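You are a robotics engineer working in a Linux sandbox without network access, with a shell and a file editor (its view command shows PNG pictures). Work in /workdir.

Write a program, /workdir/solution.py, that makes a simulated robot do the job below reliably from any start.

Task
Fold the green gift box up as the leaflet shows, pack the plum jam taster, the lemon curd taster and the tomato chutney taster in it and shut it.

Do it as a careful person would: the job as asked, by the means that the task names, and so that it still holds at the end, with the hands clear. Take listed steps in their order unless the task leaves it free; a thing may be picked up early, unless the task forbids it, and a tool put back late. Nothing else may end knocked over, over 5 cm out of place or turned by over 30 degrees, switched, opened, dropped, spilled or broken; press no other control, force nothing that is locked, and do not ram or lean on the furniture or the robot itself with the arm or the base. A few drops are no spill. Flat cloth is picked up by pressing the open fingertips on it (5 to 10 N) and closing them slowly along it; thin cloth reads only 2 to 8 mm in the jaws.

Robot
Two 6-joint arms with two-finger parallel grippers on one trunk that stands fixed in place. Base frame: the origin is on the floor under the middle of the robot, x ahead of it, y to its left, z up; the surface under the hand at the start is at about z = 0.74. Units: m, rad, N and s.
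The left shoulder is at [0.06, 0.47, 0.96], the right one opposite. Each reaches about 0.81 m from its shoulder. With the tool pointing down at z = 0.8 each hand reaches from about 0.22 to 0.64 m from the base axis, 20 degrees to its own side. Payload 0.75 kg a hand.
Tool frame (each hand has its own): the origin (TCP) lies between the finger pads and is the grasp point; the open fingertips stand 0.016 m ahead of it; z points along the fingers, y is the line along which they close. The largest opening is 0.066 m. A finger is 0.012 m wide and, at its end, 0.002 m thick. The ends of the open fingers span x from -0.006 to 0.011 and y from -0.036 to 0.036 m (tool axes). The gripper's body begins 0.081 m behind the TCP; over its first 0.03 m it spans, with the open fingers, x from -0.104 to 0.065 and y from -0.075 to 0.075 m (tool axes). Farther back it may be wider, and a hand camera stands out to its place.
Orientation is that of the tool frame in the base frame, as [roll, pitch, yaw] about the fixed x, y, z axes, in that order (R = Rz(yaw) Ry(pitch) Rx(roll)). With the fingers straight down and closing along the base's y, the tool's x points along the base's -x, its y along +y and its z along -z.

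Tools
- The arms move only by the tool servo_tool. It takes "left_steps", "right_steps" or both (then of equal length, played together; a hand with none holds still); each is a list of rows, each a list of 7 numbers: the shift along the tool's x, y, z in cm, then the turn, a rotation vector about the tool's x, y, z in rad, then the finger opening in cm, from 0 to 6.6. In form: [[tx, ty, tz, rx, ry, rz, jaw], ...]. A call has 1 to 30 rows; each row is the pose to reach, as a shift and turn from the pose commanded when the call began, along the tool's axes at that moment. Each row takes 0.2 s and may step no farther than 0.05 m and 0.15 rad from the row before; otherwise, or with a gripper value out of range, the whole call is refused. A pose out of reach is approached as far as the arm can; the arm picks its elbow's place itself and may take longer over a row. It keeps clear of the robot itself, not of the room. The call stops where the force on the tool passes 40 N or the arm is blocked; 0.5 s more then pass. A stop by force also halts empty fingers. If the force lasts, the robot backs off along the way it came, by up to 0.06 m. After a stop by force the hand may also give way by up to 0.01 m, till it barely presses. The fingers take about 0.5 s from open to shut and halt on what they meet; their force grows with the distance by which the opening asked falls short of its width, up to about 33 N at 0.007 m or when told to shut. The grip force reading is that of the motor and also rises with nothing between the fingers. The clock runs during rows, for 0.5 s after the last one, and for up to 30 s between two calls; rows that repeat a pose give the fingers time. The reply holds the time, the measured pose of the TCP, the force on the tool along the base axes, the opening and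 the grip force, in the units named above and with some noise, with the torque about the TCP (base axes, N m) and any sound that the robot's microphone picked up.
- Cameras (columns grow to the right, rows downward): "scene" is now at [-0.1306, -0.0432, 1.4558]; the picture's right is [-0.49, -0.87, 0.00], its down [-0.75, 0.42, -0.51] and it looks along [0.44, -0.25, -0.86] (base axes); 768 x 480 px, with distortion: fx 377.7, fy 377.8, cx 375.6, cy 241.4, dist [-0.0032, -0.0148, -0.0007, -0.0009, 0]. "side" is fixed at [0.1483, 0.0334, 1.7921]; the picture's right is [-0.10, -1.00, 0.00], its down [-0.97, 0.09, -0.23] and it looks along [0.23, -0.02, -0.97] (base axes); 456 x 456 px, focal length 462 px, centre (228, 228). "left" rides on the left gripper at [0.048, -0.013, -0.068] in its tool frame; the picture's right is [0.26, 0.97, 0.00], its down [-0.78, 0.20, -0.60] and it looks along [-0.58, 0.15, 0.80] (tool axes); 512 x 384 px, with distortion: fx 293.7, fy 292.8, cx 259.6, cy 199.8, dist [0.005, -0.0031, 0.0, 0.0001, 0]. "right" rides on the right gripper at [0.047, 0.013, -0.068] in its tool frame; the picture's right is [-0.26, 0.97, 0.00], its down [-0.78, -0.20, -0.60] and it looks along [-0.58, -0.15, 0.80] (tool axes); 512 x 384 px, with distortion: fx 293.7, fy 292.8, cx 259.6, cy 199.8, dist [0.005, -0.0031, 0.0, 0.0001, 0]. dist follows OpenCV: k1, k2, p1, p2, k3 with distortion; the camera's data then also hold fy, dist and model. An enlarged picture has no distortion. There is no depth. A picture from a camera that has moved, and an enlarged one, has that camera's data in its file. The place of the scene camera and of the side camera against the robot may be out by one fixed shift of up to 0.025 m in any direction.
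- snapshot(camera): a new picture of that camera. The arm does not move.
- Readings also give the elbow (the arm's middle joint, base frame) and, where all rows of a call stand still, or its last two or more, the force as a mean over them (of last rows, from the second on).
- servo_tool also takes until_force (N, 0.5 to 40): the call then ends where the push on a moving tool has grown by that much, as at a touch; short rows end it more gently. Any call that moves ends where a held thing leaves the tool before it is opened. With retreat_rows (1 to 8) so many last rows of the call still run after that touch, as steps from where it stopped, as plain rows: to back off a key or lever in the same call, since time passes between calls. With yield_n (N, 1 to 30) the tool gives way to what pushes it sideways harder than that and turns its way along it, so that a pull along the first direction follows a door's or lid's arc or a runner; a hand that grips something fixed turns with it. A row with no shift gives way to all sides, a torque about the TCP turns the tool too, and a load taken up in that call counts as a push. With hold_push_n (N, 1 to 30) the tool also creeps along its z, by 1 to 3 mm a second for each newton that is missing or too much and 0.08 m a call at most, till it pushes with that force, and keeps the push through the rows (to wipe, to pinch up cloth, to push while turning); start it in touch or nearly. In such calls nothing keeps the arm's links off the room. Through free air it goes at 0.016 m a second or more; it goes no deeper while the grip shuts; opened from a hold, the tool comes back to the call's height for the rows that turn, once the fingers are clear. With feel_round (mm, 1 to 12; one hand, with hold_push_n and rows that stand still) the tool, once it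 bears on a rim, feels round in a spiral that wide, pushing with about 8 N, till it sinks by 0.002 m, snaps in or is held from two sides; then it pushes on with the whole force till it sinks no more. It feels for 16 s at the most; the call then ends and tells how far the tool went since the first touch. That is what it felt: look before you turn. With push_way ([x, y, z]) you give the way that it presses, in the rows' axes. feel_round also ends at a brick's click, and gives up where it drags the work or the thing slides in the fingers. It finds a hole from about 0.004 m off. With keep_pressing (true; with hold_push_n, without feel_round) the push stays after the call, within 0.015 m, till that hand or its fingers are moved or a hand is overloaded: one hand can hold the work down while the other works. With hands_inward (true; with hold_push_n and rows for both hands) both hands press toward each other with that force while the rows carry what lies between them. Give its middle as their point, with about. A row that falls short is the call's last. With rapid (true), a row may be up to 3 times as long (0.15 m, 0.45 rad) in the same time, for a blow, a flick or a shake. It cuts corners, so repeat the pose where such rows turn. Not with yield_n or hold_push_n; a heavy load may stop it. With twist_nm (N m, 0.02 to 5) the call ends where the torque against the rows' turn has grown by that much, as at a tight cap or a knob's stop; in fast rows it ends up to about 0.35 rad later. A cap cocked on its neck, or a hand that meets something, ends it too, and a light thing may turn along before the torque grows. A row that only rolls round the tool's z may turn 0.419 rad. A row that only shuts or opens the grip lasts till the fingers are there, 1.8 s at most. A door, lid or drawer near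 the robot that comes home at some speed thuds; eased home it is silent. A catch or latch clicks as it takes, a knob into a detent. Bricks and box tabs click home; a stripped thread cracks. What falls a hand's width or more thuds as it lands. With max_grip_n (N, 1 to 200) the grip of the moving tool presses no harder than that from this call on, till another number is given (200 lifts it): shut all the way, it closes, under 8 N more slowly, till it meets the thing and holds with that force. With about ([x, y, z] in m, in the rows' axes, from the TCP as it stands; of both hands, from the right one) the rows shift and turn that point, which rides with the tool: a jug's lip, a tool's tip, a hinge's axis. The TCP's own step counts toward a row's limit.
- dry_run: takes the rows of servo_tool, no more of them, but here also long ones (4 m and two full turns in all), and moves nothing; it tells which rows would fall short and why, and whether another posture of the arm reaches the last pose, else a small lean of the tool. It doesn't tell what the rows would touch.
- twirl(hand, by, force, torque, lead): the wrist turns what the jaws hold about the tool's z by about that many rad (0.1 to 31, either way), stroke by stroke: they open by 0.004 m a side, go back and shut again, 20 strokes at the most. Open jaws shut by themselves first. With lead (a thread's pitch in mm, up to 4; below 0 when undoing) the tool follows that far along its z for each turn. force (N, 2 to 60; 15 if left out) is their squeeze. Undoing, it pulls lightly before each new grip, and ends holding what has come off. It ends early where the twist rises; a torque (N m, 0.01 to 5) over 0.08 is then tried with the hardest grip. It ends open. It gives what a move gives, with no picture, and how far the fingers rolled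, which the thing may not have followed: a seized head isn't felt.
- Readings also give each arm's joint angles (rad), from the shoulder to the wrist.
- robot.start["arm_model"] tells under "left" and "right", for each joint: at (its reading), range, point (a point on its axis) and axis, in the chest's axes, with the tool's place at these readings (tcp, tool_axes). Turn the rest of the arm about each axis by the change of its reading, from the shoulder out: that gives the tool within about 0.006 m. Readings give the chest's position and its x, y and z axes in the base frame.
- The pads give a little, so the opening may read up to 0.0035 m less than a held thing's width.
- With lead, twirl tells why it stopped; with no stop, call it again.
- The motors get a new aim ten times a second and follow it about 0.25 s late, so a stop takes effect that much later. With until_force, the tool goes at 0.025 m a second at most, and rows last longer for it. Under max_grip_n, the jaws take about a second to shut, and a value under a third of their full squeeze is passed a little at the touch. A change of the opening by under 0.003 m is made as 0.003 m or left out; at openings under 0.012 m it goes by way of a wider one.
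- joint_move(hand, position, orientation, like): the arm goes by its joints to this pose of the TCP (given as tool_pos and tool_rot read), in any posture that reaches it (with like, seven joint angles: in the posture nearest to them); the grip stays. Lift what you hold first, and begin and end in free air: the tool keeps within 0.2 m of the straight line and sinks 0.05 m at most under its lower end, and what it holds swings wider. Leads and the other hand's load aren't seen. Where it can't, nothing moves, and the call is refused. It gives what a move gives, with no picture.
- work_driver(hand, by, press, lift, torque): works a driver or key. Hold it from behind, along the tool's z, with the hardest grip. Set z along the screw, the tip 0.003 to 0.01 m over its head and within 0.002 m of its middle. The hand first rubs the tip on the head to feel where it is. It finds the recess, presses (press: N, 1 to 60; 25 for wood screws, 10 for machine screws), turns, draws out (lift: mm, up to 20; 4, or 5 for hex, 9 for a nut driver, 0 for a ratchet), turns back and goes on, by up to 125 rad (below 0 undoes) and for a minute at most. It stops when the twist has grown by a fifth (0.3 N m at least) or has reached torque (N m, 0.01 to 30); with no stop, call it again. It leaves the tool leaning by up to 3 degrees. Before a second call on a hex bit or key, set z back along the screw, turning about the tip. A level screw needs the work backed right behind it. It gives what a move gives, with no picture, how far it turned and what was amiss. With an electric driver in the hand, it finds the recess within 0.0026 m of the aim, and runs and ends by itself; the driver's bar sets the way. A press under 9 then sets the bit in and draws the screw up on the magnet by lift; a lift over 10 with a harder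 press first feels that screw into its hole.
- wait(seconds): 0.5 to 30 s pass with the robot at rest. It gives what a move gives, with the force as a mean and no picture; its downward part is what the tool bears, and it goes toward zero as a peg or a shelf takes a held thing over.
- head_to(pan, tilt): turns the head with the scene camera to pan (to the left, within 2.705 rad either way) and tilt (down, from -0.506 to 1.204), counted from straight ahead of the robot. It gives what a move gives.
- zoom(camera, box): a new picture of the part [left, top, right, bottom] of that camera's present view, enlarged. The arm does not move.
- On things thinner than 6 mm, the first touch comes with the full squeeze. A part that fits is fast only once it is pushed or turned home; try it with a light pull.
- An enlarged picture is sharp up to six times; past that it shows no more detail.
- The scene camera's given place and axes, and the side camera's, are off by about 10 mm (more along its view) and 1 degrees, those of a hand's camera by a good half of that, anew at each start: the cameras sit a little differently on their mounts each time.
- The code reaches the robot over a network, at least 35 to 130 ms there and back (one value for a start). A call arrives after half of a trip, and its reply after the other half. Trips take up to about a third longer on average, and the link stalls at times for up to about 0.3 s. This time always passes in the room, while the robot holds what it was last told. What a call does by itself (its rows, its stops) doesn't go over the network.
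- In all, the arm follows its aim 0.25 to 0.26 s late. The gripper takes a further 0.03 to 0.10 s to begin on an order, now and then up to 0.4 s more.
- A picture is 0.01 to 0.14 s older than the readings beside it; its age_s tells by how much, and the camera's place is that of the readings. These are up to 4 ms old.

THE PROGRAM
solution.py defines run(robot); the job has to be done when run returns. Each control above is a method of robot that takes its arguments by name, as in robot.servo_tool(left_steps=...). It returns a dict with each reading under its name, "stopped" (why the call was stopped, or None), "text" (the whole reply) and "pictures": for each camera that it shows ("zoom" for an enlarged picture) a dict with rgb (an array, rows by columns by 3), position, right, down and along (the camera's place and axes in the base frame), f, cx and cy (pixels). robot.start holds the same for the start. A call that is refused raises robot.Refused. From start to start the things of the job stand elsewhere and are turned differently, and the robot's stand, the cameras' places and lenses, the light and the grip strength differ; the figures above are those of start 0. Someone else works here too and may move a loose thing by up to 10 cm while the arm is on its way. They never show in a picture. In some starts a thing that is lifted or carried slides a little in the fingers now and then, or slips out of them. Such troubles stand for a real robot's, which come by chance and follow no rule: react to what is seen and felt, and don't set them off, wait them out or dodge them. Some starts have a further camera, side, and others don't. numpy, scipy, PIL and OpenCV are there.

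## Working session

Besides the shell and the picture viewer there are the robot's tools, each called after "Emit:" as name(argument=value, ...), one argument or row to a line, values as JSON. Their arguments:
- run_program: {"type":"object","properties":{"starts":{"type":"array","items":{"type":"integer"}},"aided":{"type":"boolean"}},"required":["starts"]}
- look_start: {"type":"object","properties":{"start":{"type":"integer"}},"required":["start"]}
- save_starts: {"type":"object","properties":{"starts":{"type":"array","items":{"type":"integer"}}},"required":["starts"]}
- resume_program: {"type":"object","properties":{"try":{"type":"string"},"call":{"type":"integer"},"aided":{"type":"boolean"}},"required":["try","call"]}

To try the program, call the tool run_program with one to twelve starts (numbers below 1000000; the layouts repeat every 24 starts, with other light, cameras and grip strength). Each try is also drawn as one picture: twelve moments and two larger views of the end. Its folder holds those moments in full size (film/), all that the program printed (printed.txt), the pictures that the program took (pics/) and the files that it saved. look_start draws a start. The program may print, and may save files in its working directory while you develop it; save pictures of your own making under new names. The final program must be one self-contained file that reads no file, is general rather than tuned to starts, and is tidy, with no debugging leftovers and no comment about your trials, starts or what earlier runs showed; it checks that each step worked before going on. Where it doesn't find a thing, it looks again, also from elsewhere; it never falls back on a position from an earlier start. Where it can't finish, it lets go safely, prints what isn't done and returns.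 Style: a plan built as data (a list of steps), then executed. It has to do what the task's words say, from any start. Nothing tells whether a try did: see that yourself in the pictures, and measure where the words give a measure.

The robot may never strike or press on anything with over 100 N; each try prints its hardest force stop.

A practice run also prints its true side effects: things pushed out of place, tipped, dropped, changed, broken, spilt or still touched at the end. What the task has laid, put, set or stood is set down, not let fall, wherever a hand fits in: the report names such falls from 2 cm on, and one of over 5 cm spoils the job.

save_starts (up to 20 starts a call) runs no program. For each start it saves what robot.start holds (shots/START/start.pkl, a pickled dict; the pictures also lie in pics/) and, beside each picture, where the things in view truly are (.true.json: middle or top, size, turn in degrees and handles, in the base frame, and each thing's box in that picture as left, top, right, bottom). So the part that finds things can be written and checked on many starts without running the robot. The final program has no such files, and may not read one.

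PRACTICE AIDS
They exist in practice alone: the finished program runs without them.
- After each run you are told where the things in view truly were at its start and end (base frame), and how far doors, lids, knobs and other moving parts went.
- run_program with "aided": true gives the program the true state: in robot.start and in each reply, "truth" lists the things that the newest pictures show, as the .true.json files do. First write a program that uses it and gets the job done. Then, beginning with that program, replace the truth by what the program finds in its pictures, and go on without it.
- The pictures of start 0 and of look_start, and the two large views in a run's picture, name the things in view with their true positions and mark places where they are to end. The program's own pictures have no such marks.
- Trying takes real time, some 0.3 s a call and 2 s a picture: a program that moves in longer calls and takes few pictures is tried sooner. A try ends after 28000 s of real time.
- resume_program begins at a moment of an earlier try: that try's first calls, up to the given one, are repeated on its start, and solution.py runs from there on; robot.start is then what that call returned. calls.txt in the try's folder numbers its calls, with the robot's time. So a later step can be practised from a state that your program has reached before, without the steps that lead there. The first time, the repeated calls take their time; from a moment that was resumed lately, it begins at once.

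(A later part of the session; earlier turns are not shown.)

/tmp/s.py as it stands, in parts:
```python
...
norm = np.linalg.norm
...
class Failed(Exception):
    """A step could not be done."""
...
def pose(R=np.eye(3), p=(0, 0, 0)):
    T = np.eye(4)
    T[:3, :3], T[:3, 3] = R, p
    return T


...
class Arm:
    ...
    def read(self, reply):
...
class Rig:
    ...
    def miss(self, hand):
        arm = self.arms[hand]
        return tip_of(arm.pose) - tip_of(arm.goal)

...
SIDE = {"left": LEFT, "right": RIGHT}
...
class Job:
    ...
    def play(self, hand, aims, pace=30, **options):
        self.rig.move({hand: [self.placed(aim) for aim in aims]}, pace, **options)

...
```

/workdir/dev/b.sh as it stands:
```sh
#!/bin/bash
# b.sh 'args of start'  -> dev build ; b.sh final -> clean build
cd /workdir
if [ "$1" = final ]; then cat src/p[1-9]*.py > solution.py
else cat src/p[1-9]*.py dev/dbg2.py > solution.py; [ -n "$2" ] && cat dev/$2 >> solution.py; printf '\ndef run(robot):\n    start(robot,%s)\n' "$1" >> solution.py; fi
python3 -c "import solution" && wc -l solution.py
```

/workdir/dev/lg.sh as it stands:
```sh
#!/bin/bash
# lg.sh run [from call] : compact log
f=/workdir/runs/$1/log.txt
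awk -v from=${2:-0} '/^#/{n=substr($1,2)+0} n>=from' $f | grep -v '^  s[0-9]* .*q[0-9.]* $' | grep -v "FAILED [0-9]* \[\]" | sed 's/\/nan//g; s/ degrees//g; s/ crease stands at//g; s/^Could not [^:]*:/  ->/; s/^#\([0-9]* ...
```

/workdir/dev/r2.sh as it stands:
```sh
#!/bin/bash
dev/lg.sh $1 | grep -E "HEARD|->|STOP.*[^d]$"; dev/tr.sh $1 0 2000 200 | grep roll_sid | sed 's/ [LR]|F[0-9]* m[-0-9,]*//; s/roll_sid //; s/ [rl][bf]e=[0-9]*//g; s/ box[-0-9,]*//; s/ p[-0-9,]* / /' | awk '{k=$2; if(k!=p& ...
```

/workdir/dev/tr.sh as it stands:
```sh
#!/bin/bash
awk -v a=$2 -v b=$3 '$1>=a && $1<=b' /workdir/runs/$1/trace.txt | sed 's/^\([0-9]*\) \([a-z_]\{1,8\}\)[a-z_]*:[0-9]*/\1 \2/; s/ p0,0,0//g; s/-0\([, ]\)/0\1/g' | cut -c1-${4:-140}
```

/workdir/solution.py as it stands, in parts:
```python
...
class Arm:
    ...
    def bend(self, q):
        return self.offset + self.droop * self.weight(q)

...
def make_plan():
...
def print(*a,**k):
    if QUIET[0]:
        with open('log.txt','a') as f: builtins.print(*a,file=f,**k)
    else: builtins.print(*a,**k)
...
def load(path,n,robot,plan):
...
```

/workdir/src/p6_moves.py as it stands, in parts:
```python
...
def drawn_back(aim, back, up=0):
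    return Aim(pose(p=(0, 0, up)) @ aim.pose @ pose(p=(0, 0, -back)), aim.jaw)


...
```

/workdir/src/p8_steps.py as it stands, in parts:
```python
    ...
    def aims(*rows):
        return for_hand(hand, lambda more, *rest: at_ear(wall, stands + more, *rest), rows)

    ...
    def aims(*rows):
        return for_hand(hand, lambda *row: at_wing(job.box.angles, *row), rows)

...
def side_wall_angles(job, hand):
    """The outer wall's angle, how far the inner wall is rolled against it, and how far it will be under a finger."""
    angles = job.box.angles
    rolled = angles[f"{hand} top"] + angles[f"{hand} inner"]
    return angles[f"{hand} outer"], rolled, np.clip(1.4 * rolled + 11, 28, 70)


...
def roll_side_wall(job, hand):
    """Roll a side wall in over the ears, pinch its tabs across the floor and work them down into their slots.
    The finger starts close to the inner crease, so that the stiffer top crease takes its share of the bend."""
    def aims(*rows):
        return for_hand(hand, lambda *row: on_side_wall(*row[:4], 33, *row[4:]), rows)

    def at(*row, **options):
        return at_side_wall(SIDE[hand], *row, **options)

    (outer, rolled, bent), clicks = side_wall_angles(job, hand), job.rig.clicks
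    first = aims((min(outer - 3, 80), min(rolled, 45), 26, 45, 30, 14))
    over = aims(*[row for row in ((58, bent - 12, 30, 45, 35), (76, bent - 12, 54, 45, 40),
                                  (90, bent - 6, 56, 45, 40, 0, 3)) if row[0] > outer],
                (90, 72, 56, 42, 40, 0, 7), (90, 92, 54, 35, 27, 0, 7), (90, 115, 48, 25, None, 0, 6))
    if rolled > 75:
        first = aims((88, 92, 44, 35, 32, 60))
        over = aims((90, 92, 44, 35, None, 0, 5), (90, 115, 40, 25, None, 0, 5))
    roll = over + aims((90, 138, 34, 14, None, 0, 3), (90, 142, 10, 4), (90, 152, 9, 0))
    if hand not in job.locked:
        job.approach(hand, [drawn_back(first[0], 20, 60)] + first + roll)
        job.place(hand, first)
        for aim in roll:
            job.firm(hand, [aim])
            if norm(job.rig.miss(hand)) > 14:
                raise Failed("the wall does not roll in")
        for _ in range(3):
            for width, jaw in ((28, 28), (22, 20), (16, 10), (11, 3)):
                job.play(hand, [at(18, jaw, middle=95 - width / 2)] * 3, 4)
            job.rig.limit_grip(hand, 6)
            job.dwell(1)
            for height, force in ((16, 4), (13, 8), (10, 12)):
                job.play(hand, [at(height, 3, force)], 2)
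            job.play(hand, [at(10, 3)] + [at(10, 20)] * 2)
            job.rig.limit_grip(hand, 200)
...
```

```bash
cd /workdir && for r in 122_start145 114_start145 124_start169 126_start205 126_start213; do echo == $r; dev/r2.sh $r 4 9; done; for r in 111 112 113 ; do echo == $r; grep -o "(76, bent.*\|(90, 72.*" runs/${r}_start145/solution.py | tail -2; dev/r2.sh ${r}_start145 4 10; done
```

```text
== 122_start145
  HEARD 568 click, click
536 R[5,-120,63] m-1.7,2.1,-0.5 F0,-1,2 w41 row=79 row=82 row=83
539 R[5,-102,61] m-1.1,1.3,-0.4 F-2,-7,6 w41 riw=38 rwt=26 row=91 rwt=35 rwt=32
542 R[5,-101,61] m-1.2,1.3,0.2 F3,0,6 w40 riw=53 rwt=34
543 R[5,-92,65] m-0.9,-1.6,-0.1 F-3,-4,8 w28 riw=58 rwt=41
547 R[5,-85,61] m1.6,-1.6,-2.6 F-1,-1,1 w23 rwt=75 row=86 riw=55 rwt=70 row=88
551 R[5,-81,46] m1.5,-1.2,-0.5 F-1,-3,2 w29 riw=61 rwt=86 riw=57
== 114_start145
  HEARD 568 click, click
535 R[5,-120,62] m1.2,0.1,0.2 F0,-3,2 w41 bw=87 row=80 row=82
539 R[5,-102,61] m0.3,2.5,1.1 F0,0,6 w42 riw=38 rwt=26 row=91 riw=44 rwt=24 riw=48 rwt=22
543 R[5,-102,60] m-0.1,1.4,2.1 F3,1,6 w40 riw=53 riw=57
545 R[5,-88,68] m0.0,-0.7,-1.1 F0,-3,7 w17 riw=67 rwt=40 row=89
549 R[5,-85,62] m1.5,-2.3,-3.2 F-2,-5,3 w21 l=1 riw=64 rwt=70 row=86 riw=62 row=88 rwt=68
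553 R[5,-81,46] m2.2,-1.9,-0.6 F-2,-5,4 w27 riw=66 rwt=78 riw=64
== 124_start169
  HEARD 542 click, click
508 R[5,-124,64] m0.8,0.5,0.1 F0,-2,1 w41 row=79
512 R[5,-105,63] m-2.4,1.8,-0.2 F-5,-9,5 w40 row=90 riw=12 rwt=27 rwt=30
516 R[5,-101,61] m-2.8,1.0,-1.4 F-3,-6,5 w41 rwt=52 rwt=58 rwt=62
520 R[5,-92,65] m-1.4,0.1,-1.8 F-3,-5,5 w27 rwt=77
524 R[5,-85,61] m1.9,-0.7,-1.2 F-1,-2,4 w24 rwt=99 rwt=95
528 R[5,-81,46] m2.6,-1.1,0.6 F1,-2,5 w27 riw=28 rwt=100 riw=37
== 126_start205
  HEARD 548 click, click
  HEARD 674 click, click
517 R[5,-124,64] m0.9,0.2,1.6 F-2,-4,1 w40 row=78 row=80
521 R[5,-105,63] m-4.1,1.6,0.6 F-4,-9,4 w40 riw=20 rwt=15 row=90 riw=22 rwt=18
525 R[5,-101,61] m-3.9,2.1,-0.4 F-2,-6,6 w40 rwt=37 rwt=45 rwt=51
529 R[5,-92,65] m-3.8,0.1,-2.0 F-4,-4,6 w27 rwt=68 rwt=70
532 R[5,-85,61] m0.7,-1.0,-1.2 F-1,-2,3 w22 rwt=98 rwt=94
536 R[5,-81,46] m1.8,-0.6,-0.2 F0,-2,4 w28 riw=34 rwt=99 riw=36 riw=38
== 126_start213
  HEARD 626 click, click
  HEARD 724 click, click
579 R[5,-123,64] m-0.5,1.0,-0.4 F0,-3,1 w38 row=79
583 R[5,-104,63] m-2.5,1.5,-1.1 F-4,-11,4 w40 riw=24 rwt=20 row=91 rwt=25
587 R[5,-101,61] m-2.6,0.4,-0.6 F-3,-8,7 w41 rwt=47 rwt=49
591 R[5,-92,65] m-1.2,0.8,-1.8 F-3,-6,5 w27 rwt=66 rwt=71
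595 R[5,-85,61] m1.1,-2.1,-3.0 F0,-3,4 w22 riw=28 rwt=98 bw=87
598 R[5,-81,46] m1.6,-0.2,0.7 F0,-2,5 w29 riw=36
== 111
== 112
== 113
(76, bent - 10, 46, 45, 40),
(90, 72, 47, 42, 40, 0, 5), (90, 92, 44, 35, None, 0, 5), (90, 115, 40, 25, None, 0, 5),
  -> right outer 47, right top 88, right inner 25.
535 R[5,-115,69] m1.6,0.5,0.2 F-1,-5,3 w41 riw=37 row=81 riw=39
537 R[5,-95,65] m0.7,1.0,0.4 F-2,-6,5 w41 riw=55 rwt=14 row=90
538 R[5,-92,63] m0.1,-0.3,-0.2 F0,-4,5 w41 riw=66
541 R[5,-83,64] m1.2,-0.9,-1.3 F0,-5,4 w30 riw=86 rwt=20 rwt=18
545 R[5,-81,56] m2.4,-1.9,-2.9 F-1,-3,2 w30 riw=115 row=85 riw=113 rwt=16 rwt=14 row=87
549 R[5,-81,46] m2.1,-0.9,-0.7 F-1,-3,3 w27 riw=130 rwt=15 row=89 riw=128
551 R[5,-74,28] m-0.1,-0.4,0.5 F-2,-4,3 w41awk: fatal: cannot open file `/workdir/runs/111_start145/log.txt' for reading: No such file or directory
awk: fatal: cannot open file `/workdir/runs/111_start145/trace.txt' for reading: No such file or directory
awk: fatal: cannot open file `/workdir/runs/112_start145/log.txt' for reading: No such file or directory
awk: fatal: cannot open file `/workdir/runs/112_start145/trace.txt' for reading: No such file or directory
```

```bash
cd /workdir && python3 - <<'E'
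p='src/p8_steps.py'; s=open(p).read()
s=s.replace('''            if norm(job.rig.miss(hand)) > 14:
                raise Failed("the wall does not roll in")
''','''            miss = job.rig.miss(hand) @ job.box.pose[:3, :3]
            if norm(miss) > 14:
                raise Failed("the wall does not roll in")
            if aim in over[-2:] and SIDE[hand] * miss[1] > 3:  # the finger sticks on the wall's top: ease it off
                job.play(hand, [drawn_back(aim, 0, miss[2] + 3)] * 2)
''')
open(p,'w').write(s)
E
dev/b.sh 'offs=(0,3,-3)' e66.py
```

```text
2405 solution.py
```

Emit:
resume_program(
  try="126_start193",
  call=628,
  aided=true,
)

```text
start 193: the program ran to its end; ended at 1035 s after 27 calls; force stops 1, the hardest at 42 N; side effects: none; picture: runs/130_start193/film.png
truly, at the start (base frame, m): green gift box middle [0.363, 0.147, 0.741], turned -58.0 degrees; plum jam taster middle [0.5, -0.157, 0.764], turned 157.0 degrees; green gift box inside top [0.367, 0.149, 0.743], turned -58.0 degrees; lemon curd taster middle [0.475, -0.215, 0.764], turned 157.0 degrees; tomato chutney taster middle [0.45, -0.273, 0.764], turned 157.0 degrees; taster tray middle [0.475, -0.215, 0.746], turned 157.0 degrees; green gift box front wall middle [0.288, 0.101, 0.741], turned to 0.0 degrees (shut 90.0, open 0.0); green gift box right front ear middle [0.349, 0.003, 0.741], turned to -0.0 degrees (shut 90.0, open 0.0); green gift box right inner wall middle [0.466, -0.021, 0.741], turned to 0.0 degrees (shut 90.0, open 0.0); green gift box left front ear middle [0.228, 0.199, 0.741], turned to -0.0 degrees (shut 90.0, open 0.0); green gift box right outer wall middle [0.429, 0.04, 0.741], turned to -0.0 degrees (shut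 90.0, open 0.0); green gift box right wall top middle [0.448, 0.009, 0.741], turned to 0.0 degrees (shut 90.0, open 0.0); green gift box left outer wall middle [0.297, 0.254, 0.741], turned to -0.0 degrees (shut 90.0, open 0.0); green gift box back wall middle [0.439, 0.194, 0.741], turned to -0.0 degrees (shut 90.0, open 0.0); green gift box left wall top middle [0.278, 0.285, 0.741], turned to 0.0 degrees (shut 90.0, open 0.0); green gift box right back ear middle [0.498, 0.095, 0.741], turned to 0.0 degrees (shut 90.0, open 0.0)
truly, at the end (base frame, m): green gift box middle [0.327, 0.123, 0.741], turned -90.0 degrees; plum jam taster middle [0.5, -0.157, 0.764], turned 157.0 degrees; green gift box inside top [0.331, 0.123, 0.743], turned -90.0 degrees; lemon curd taster middle [0.475, -0.215, 0.764], turned 157.0 degrees; tomato chutney taster middle [0.45, -0.273, 0.764], turned 157.0 degrees; green gift box left lid wing middle [0.388, 0.229, 0.862], turned to 1.2 degrees (shut 90.0, open 0.0); green gift box left inner wall middle [0.328, 0.241, 0.828], turned to 15.4 degrees (shut 90.0, open 0.0); green gift box left wall top middle [0.328, 0.256, 0.796], turned to 49.6 degrees (shut 90.0, open 0.0); green gift box left outer wall middle [0.328, 0.237, 0.767], turned to 51.5 degrees (shut 90.0, open 0.0); green gift box tuck flap middle [0.389, 0.123, 0.945], turned to 0.0 degrees (shut 90.0, open 0.0); green gift box left front ear middle [0.295, 0.213, 0.773], turned to 90.9 degrees (shut 90.0, open 0.0); green gift box left back ear middle [0.36, 0.212, 0.774], turned to 92.7 degrees (shut 90.0, open 0.0); green gift box lid middle [0.387, 0.123, 0.861], turned to 0.7 degrees (shut 90.0, open 0.0)
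truly, parts that move: green gift box front wall turns from 90 (shut) to 0 (open) degrees: 0 at the start, 0 to 88.2 on the way, 88.2 at the end; green gift box right front ear turns from 90 (shut) to 0 (open) degrees: -0 at the start, -0 to 89.5 on the way, 89.5 at the end; green gift box right inner wall turns from 90 (shut) to 0 (open) degrees: 0 at the start, 0 to 85.9 on the way, 85.9 at the end; green gift box left front ear turns from 90 (shut) to 0 (open) degrees: -0 at the start, -0 to 107.9 on the way, 90.9 at the end; green gift box right outer wall turns from 90 (shut) to 0 (open) degrees: -0 at the start, -0 to 89.6 on the way, 89.6 at the end; green gift box right wall top turns from 90 (shut) to 0 (open) degrees: 0 at the start, 0 to 93.5 on the way, 93.5 at the end; green gift box left outer wall turns from 90 (shut) to 0 (open) degrees: -0 at the start, -0 to 90.9 on the way, 51.5 at the end; green gift box back wall turns from 90 (shut) to 0 (open) degrees: -0 at the start, -0 to 88 on the way, 88 at the end
UNDONE 655 1034.7
```

```bash
cd /workdir && dev/r2.sh 130_start193 4 12; dev/b.sh 'offs=(0,5,-2)' e66.py
```

```text
  STOP 646 row 3 (left hand): force on tool passed its limit at 42 N (the readings are from a
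  -> a move was stopped in row 3 (left hand): force on tool passed its limit at 42 N (the readings are from after stop); commanded
634 L[5,127,61] m0.2,0.2,0.5 F-1,2,2 w41 low=76
637 L[5,108,60] m-0.1,0.0,-0.4 F-4,8,6 w41 lwt=12 low=90 lwt=17 lwt=15
640 L[5,104,58] m0.3,1.6,1.0 F-5,10,12 w41 lwt=20 lwt=44 lwt=48
644 L[5,95,62] m0.7,4.3,0.2 F-5,9,14 w27 lwt=69 lwt=81 lwt=87 lwt=90
645 L[5,95,65] m1.0,2.4,-0.4 F0,4,0 w27 lwt=66
2405 solution.py
```

Emit:
resume_program(
  try="126_start193",
  call=628,
  aided=true,
)

```text
start 193: the program ran to its end; ended at 1072 s after 64 calls; force stops 0; side effects: gift is still touched; picture: runs/131_start193/film.png
truly, at the start (base frame, m): green gift box middle [0.363, 0.147, 0.741], turned -58.0 degrees; plum jam taster middle [0.5, -0.157, 0.764], turned 157.0 degrees; green gift box inside top [0.367, 0.149, 0.743], turned -58.0 degrees; lemon curd taster middle [0.475, -0.215, 0.764], turned 157.0 degrees; tomato chutney taster middle [0.45, -0.273, 0.764], turned 157.0 degrees; taster tray middle [0.475, -0.215, 0.746], turned 157.0 degrees; green gift box front wall middle [0.288, 0.101, 0.741], turned to 0.0 degrees (shut 90.0, open 0.0); green gift box right front ear middle [0.349, 0.003, 0.741], turned to -0.0 degrees (shut 90.0, open 0.0); green gift box right inner wall middle [0.466, -0.021, 0.741], turned to 0.0 degrees (shut 90.0, open 0.0); green gift box left front ear middle [0.228, 0.199, 0.741], turned to -0.0 degrees (shut 90.0, open 0.0); green gift box right outer wall middle [0.429, 0.04, 0.741], turned to -0.0 degrees (shut 90.0, open 0.0); green gift box right wall top middle [0.448, 0.009, 0.741], turned to 0.0 degrees (shut 90.0, open 0.0); green gift box left outer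 wall middle [0.297, 0.254, 0.741], turned to -0.0 degrees (shut 90.0, open 0.0); green gift box back wall middle [0.439, 0.194, 0.741], turned to -0.0 degrees (shut 90.0, open 0.0); green gift box left wall top middle [0.278, 0.285, 0.741], turned to 0.0 degrees (shut 90.0, open 0.0); green gift box right back ear middle [0.498, 0.095, 0.741], turned to 0.0 degrees (shut 90.0, open 0.0)
truly, at the end (base frame, m): green gift box middle [0.326, 0.123, 0.741], turned -90.0 degrees; plum jam taster middle [0.5, -0.157, 0.764], turned 157.0 degrees; green gift box inside top [0.33, 0.123, 0.743], turned -90.0 degrees; lemon curd taster middle [0.475, -0.215, 0.764], turned 157.0 degrees; tomato chutney taster middle [0.45, -0.273, 0.764], turned 157.0 degrees; green gift box front wall middle [0.27, 0.123, 0.774], turned to 89.4 degrees (shut 90.0, open 0.0); green gift box right inner wall middle [0.326, 0.036, 0.774], turned to 86.0 degrees (shut 90.0, open 0.0); green gift box right front ear middle [0.294, 0.033, 0.773], turned to 89.5 degrees (shut 90.0, open 0.0); green gift box right outer wall middle [0.326, 0.029, 0.774], turned to 89.6 degrees (shut 90.0, open 0.0); green gift box right back ear middle [0.358, 0.032, 0.773], turned to 89.5 degrees (shut 90.0, open 0.0); green gift box right wall top middle [0.326, 0.032, 0.806], turned to 93.4 degrees (shut 90.0, open 0.0); green gift box back wall middle [0.383, 0.122, 0.774], turned to 89.3 degrees (shut 90.0, open 0.0); green gift box left inner wall middle [0.327, 0.209, 0.774], turned to 86.4 degrees (shut 90.0, open 0.0); green gift box left front ear middle [0.295, 0.213, 0.773], turned to 89.5 degrees (shut 90.0, open 0.0); green gift box left outer wall middle [0.327, 0.216, 0.774], turned to 89.6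 degrees (shut 90.0, open 0.0); green gift box lid middle [0.384, 0.122, 0.861], turned to 0.5 degrees (shut 90.0, open 0.0)
truly, parts that move: green gift box front wall turns from 90 (shut) to 0 (open) degrees: 0 at the start, 0 to 89.4 on the way, 89.4 at the end; green gift box right front ear turns from 90 (shut) to 0 (open) degrees: -0 at the start, -0 to 89.5 on the way, 89.5 at the end; green gift box right inner wall turns from 90 (shut) to 0 (open) degrees: 0 at the start, 0 to 86 on the way, 86 at the end; green gift box left front ear turns from 90 (shut) to 0 (open) degrees: -0 at the start, -0 to 107.7 on the way, 89.5 at the end; green gift box right outer wall turns from 90 (shut) to 0 (open) degrees: -0 at the start, -0 to 89.6 on the way, 89.6 at the end; green gift box right wall top turns from 90 (shut) to 0 (open) degrees: 0 at the start, 0 to 93.5 on the way, 93.4 at the end; green gift box left outer wall turns from 90 (shut) to 0 (open) degrees: -0 at the start, -0 to 90.9 on the way, 89.6 at the end; green gift box back wall turns from 90 (shut) to 0 (open) degrees: -0 at the start, -0 to 89.3 on the way, 89.3 at the end
DONE 692 1071.9
```

```bash
cd /workdir && dev/r2.sh 131_start193 4 12
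```

```text
  HEARD 677 click, click
635 L[5,129,62] m-1.0,-0.2,0.1 F-1,2,2 w41 low=75
638 L[5,110,61] m0.3,-1.1,-1.2 F-3,5,3 w41 lwt=9 low=90 lwt=13 lwt=11
642 L[5,106,59] m0.5,2.5,1.9 F-7,12,13 w41 lwt=15 lwt=20
646 L[5,97,63] m0.7,4.3,1.9 F-5,8,14 w27 lwt=42 lwt=49 lwt=52
647 L[5,97,68] m0.7,4.2,-1.4 F-1,4,-2 w26 lwt=39
651 L[5,90,59] m2.8,6.4,4.3 F-12,17,28 w23 liw=7 lwt=94
652 L[5,90,66] m1.0,-0.8,2.8 F0,1,-1 w24 liw=13 lwt=68
656 L[5,86,44] m0.0,1.4,-0.5 F1,0,2 w27 liw=41 lwt=100 liw=47
660 L[5,79,26] m0.1,-0.9,0.3 F0,-1,3 w41 liw=42 liw=44 liw=46 low=89
```

```bash
cd /workdir && python3 - <<'E'
p='src/p8_steps.py'; s=open(p).read()
a=s.index('    over = aims(*[row for row in ((58, bent - 12'); b=s.index('    if rolled > 75:')
s=s[:a]+'''    inset = np.interp(rolled, (20, 30), (51, 56))
    over = aims(*[row for row in ((58, bent - 12, 30, 45, 35), (76, bent - 12, inset - 2, 45, 40),
                                  (90, bent - 6, inset, 45, 40, 0, 3)) if row[0] > outer],
                (90, 72, inset, 42, 40, 0, 7), (90, 92, inset - 2, 35, 27, 0, 7), (90, 105, inset - 9, 25, None, 0, 4))
'''+s[b:]
s=s.replace('if aim in over[-2:] and','if aim is over[-1] and')
s=s.replace('''    The finger starts close to the inner crease, so that the stiffer top crease takes its share of the bend."""''','''    The more the inner crease has yielded, the closer to it the finger bears, so that the top crease bends too."""''')
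open(p,'w').write(s)
E
dev/b.sh 'offs=(0,3,-3)' e66.py; cat > dev/t78.py <<'E'
import sys,glob,re,os
sys.path.insert(0,'/workdir')
from solution import *
plan=make_plan(); out=[]
for f in sorted(glob.glob('/workdir/runs/*/log.txt')):
    run=f.split('/')[-2]
    if int(run.split('_')[0]) not in (103,104,106,109,122,124,126): continue
    for n,h in re.findall(r'#(\d+) t\d+ roll the (\w+) side wall in\n',open(f).read()):
        job,_=load(run,int(n),None,plan); out.append(f"{run[:3]}{h[0]}:{side_wall_angles(job,h)[1]:.0f}")
print(*out)
E
python3 dev/t78.py; sed -i 's/inset = np.interp(rolled, (20, 30), (51, 56))/inset = 56/' solution.py
```

```text
2406 solution.py
103r:19 103l:20 103r:16 103l:13 103r:21 103l:18 103r:17 103l:20 103r:17 103l:19 103r:16 103l:22 104r:16 104l:20 104r:17 104l:19 104r:17 104l:21 104r:21 104l:21 104r:20 104l:21 104r:25 104l:18 104r:18 104l:21 104r:17 104l:21 106r:21 106l:22 106r:20 106l:18 109r:19 122r:36 124r:17 126r:21 126l:20 126r:20 126l:20 126r:17 126l:21 126r:24 126l:21
```

Emit:
resume_program(
  try="126_start193",
  call=628,
  aided=true,
)

```text
start 193: the program ran to its end; ended at 1073 s after 64 calls; force stops 0; side effects: gift is still touched; picture: runs/132_start193/film.png
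truly, at the start (base frame, m): green gift box middle [0.363, 0.147, 0.741], turned -58.0 degrees; plum jam taster middle [0.5, -0.157, 0.764], turned 157.0 degrees; green gift box inside top [0.367, 0.149, 0.743], turned -58.0 degrees; lemon curd taster middle [0.475, -0.215, 0.764], turned 157.0 degrees; tomato chutney taster middle [0.45, -0.273, 0.764], turned 157.0 degrees; taster tray middle [0.475, -0.215, 0.746], turned 157.0 degrees; green gift box front wall middle [0.288, 0.101, 0.741], turned to 0.0 degrees (shut 90.0, open 0.0); green gift box right front ear middle [0.349, 0.003, 0.741], turned to -0.0 degrees (shut 90.0, open 0.0); green gift box right inner wall middle [0.466, -0.021, 0.741], turned to 0.0 degrees (shut 90.0, open 0.0); green gift box left front ear middle [0.228, 0.199, 0.741], turned to -0.0 degrees (shut 90.0, open 0.0); green gift box right outer wall middle [0.429, 0.04, 0.741], turned to -0.0 degrees (shut 90.0, open 0.0); green gift box right wall top middle [0.448, 0.009, 0.741], turned to 0.0 degrees (shut 90.0, open 0.0); green gift box left outer wall middle [0.297, 0.254, 0.741], turned to -0.0 degrees (shut 90.0, open 0.0); green gift box back wall middle [0.439, 0.194, 0.741], turned to -0.0 degrees (shut 90.0, open 0.0); green gift box left wall top middle [0.278, 0.285, 0.741], turned to 0.0 degrees (shut 90.0, open 0.0); green gift box right back ear middle [0.498, 0.095, 0.741], turned to 0.0 degrees (shut 90.0, open 0.0)
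truly, at the end (base frame, m): green gift box middle [0.327, 0.123, 0.741], turned -90.0 degrees; plum jam taster middle [0.5, -0.157, 0.764], turned 157.0 degrees; green gift box inside top [0.331, 0.123, 0.743], turned -90.0 degrees; lemon curd taster middle [0.475, -0.215, 0.764], turned 157.0 degrees; tomato chutney taster middle [0.45, -0.273, 0.764], turned 157.0 degrees; green gift box front wall middle [0.27, 0.123, 0.774], turned to 89.4 degrees (shut 90.0, open 0.0); green gift box right inner wall middle [0.327, 0.036, 0.774], turned to 85.9 degrees (shut 90.0, open 0.0); green gift box right front ear middle [0.295, 0.033, 0.773], turned to 89.5 degrees (shut 90.0, open 0.0); green gift box right outer wall middle [0.327, 0.029, 0.774], turned to 89.6 degrees (shut 90.0, open 0.0); green gift box right back ear middle [0.358, 0.032, 0.773], turned to 89.5 degrees (shut 90.0, open 0.0); green gift box right wall top middle [0.327, 0.032, 0.806], turned to 93.4 degrees (shut 90.0, open 0.0); green gift box back wall middle [0.384, 0.122, 0.774], turned to 89.4 degrees (shut 90.0, open 0.0); green gift box left inner wall middle [0.327, 0.209, 0.776], turned to 98.1 degrees (shut 90.0, open 0.0); green gift box left front ear middle [0.295, 0.213, 0.773], turned to 89.5 degrees (shut 90.0, open 0.0); green gift box left outer wall middle [0.327, 0.216, 0.774], turned to 89.6 degrees (shut 90.0, open 0.0); green gift box lid middle [0.384, 0.122, 0.861], turned to 0.7 degrees (shut 90.0, open 0.0)
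truly, parts that move: green gift box front wall turns from 90 (shut) to 0 (open) degrees: 0 at the start, 0 to 89.4 on the way, 89.4 at the end; green gift box right front ear turns from 90 (shut) to 0 (open) degrees: -0 at the start, -0 to 89.5 on the way, 89.5 at the end; green gift box right inner wall turns from 90 (shut) to 0 (open) degrees: 0 at the start, 0 to 85.9 on the way, 85.9 at the end; green gift box left front ear turns from 90 (shut) to 0 (open) degrees: -0 at the start, -0 to 95.6 on the way, 89.5 at the end; green gift box right outer wall turns from 90 (shut) to 0 (open) degrees: -0 at the start, -0 to 89.6 on the way, 89.6 at the end; green gift box right wall top turns from 90 (shut) to 0 (open) degrees: 0 at the start, 0 to 93.5 on the way, 93.4 at the end; green gift box left outer wall turns from 90 (shut) to 0 (open) degrees: -0 at the start, -0 to 90.6 on the way, 89.6 at the end; green gift box back wall turns from 90 (shut) to 0 (open) degrees: -0 at the start, -0 to 89.4 on the way, 89.4 at the end
DONE 692 1072.4
```

```bash
cd /workdir && dev/r2.sh 132_start193 4 12
```

```text
  HEARD 677 click, click
635 L[5,127,61] m-0.4,1.3,0.5 F-1,2,3 w41 low=76
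639 L[5,108,60] m-1.9,-2.3,1.5 F-8,9,9 w41 liw=17 lwt=15 low=90 liw=20 lwt=21
643 L[5,104,58] m-1.8,-1.2,1.7 F-5,7,10 w41 lwt=47 lwt=56 lwt=58
647 L[5,95,62] m1.9,3.0,0.9 F-1,6,8 w27 liw=18 lwt=76
651 L[5,87,60] m-0.0,-2.5,2.7 F1,1,3 w25 lwt=99 lwt=83 low=88 low=90 liw=20
655 L[5,84,43] m2.0,-0.2,1.1 F-1,0,4 w28 liw=39 lwt=99
659 L[5,77,25] m0.8,-0.4,0.6 F2,3,3 w41 liw=43
661 L[5,81,20] m0.4,-0.5,1.7 F-2,5,6 w33 liw=54
665 L[5,84,15] m2.0,0.2,2.1 F0,-1,2 w29 liw=60
```

```bash
cd /workdir; ls; ls src dev old; cat dev/b.sh; wc -l src/*
```

```text
dev
old
pics
runs
shots
solution.py
src
start0
dev:
008_start0.pkl
008_start23.pkl
b.sh
build.sh
cnt.py
cs.py
dbg.py
dbg2.py
dbg_old.py
e1.py
e10.py
e11.py
e12.py
e13.py
e14.py
e15.py
e16.py
e17.py
e18.py
e19.py
e2.py
e20.py
e21.py
e22.py
e23.py
e24.py
e25.py
e26.py
e27.py
e28.py
e29.py
e3.py
e30.py
e31.py
e32.py
e33.py
e34.py
e35.py
e36.py
e37.py
e38.py
e39.py
e4.py
e40.py
e41.py
e42.py
e43.py
e44.py
e45.py
e46.py
e47.py
e48.py
e49.py
e5.py
e50.py
e51.py
e52.py
e53.py
e54.py
e55.py
e56.py
e57.py
e59.py
e6.py
e60.py
e61.py
e62.py
e63.py
e64.py
e65.py
e66.py
e7.py
e8.py
e9.py
ends.png
ends.py
geo.py
j.png
kin0.py
lg.sh
lib0.py
lids.png
mont.py
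off.py
off2.py
on_level.py
r2.sh
roll.py
rt.sh
sv.py
t.png
t1.py
t10.py
t11.py
t12.py
t13.py
t14.py
t15.py
t16.py
t17.py
t18.py
t19.py
t2.py
t20.py
t21.py
t22.py
t23.py
t23b.py
t24.py
t25.py
t26.py
t27.py
t28.py
t29.py
t3.py
t30.py
t31.py
t32.py
t33.py
t34.py
t35.py
t36.py
t37.py
t38.py
t39.py
t4.py
t40.py
t41.py
t42.py
t43.py
t44.py
t45.py
t46.py
t47.py
t47b.py
t48.py
t49.py
t5.py
t50.py
t58.py
t6.py
t60.py
t61.py
t62.py
t63.py
t64.py
t65.py
t66.py
t67.py
t68.py
t69.py
t7.py
t70.py
t71.py
t72.py
t73.py
t74.py
t75.py
t76.py
t77.py
t78.py
t8.py
t9.py
tq.sh
tr.sh
util.py
vis0.py

old:
final_run108.py
final_run125.py
solution_105.py
src_a
src_b
src_before_roll
src_before_wrap
src_run108
src_run125

src:
p1_base.py
p2_vision.py
p3_box.py
p4_rig.py
p5_find.py
p6_moves.py
p7_job.py
p8_steps.py
p9_plan.py
#!/bin/bash
# b.sh 'args of start'  -> dev build ; b.sh final -> clean build
cd /workdir
if [ "$1" = final ]; then cat src/p[1-9]*.py > solution.py
else cat src/p[1-9]*.py dev/dbg2.py > solution.py; [ -n "$2" ] && cat dev/$2 >> solution.py; printf '\ndef run(robot):\n    start(robot,%s)\n' "$1" >> solution.py; fi
python3 -c "import solution" && wc -l solution.py
   259 src/p1_base.py
   103 src/p2_vision.py
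   157 src/p3_box.py
   271 src/p4_rig.py
   272 src/p5_find.py
   168 src/p6_moves.py
   432 src/p7_job.py
   424 src/p8_steps.py
   126 src/p9_plan.py
  2212 total
```

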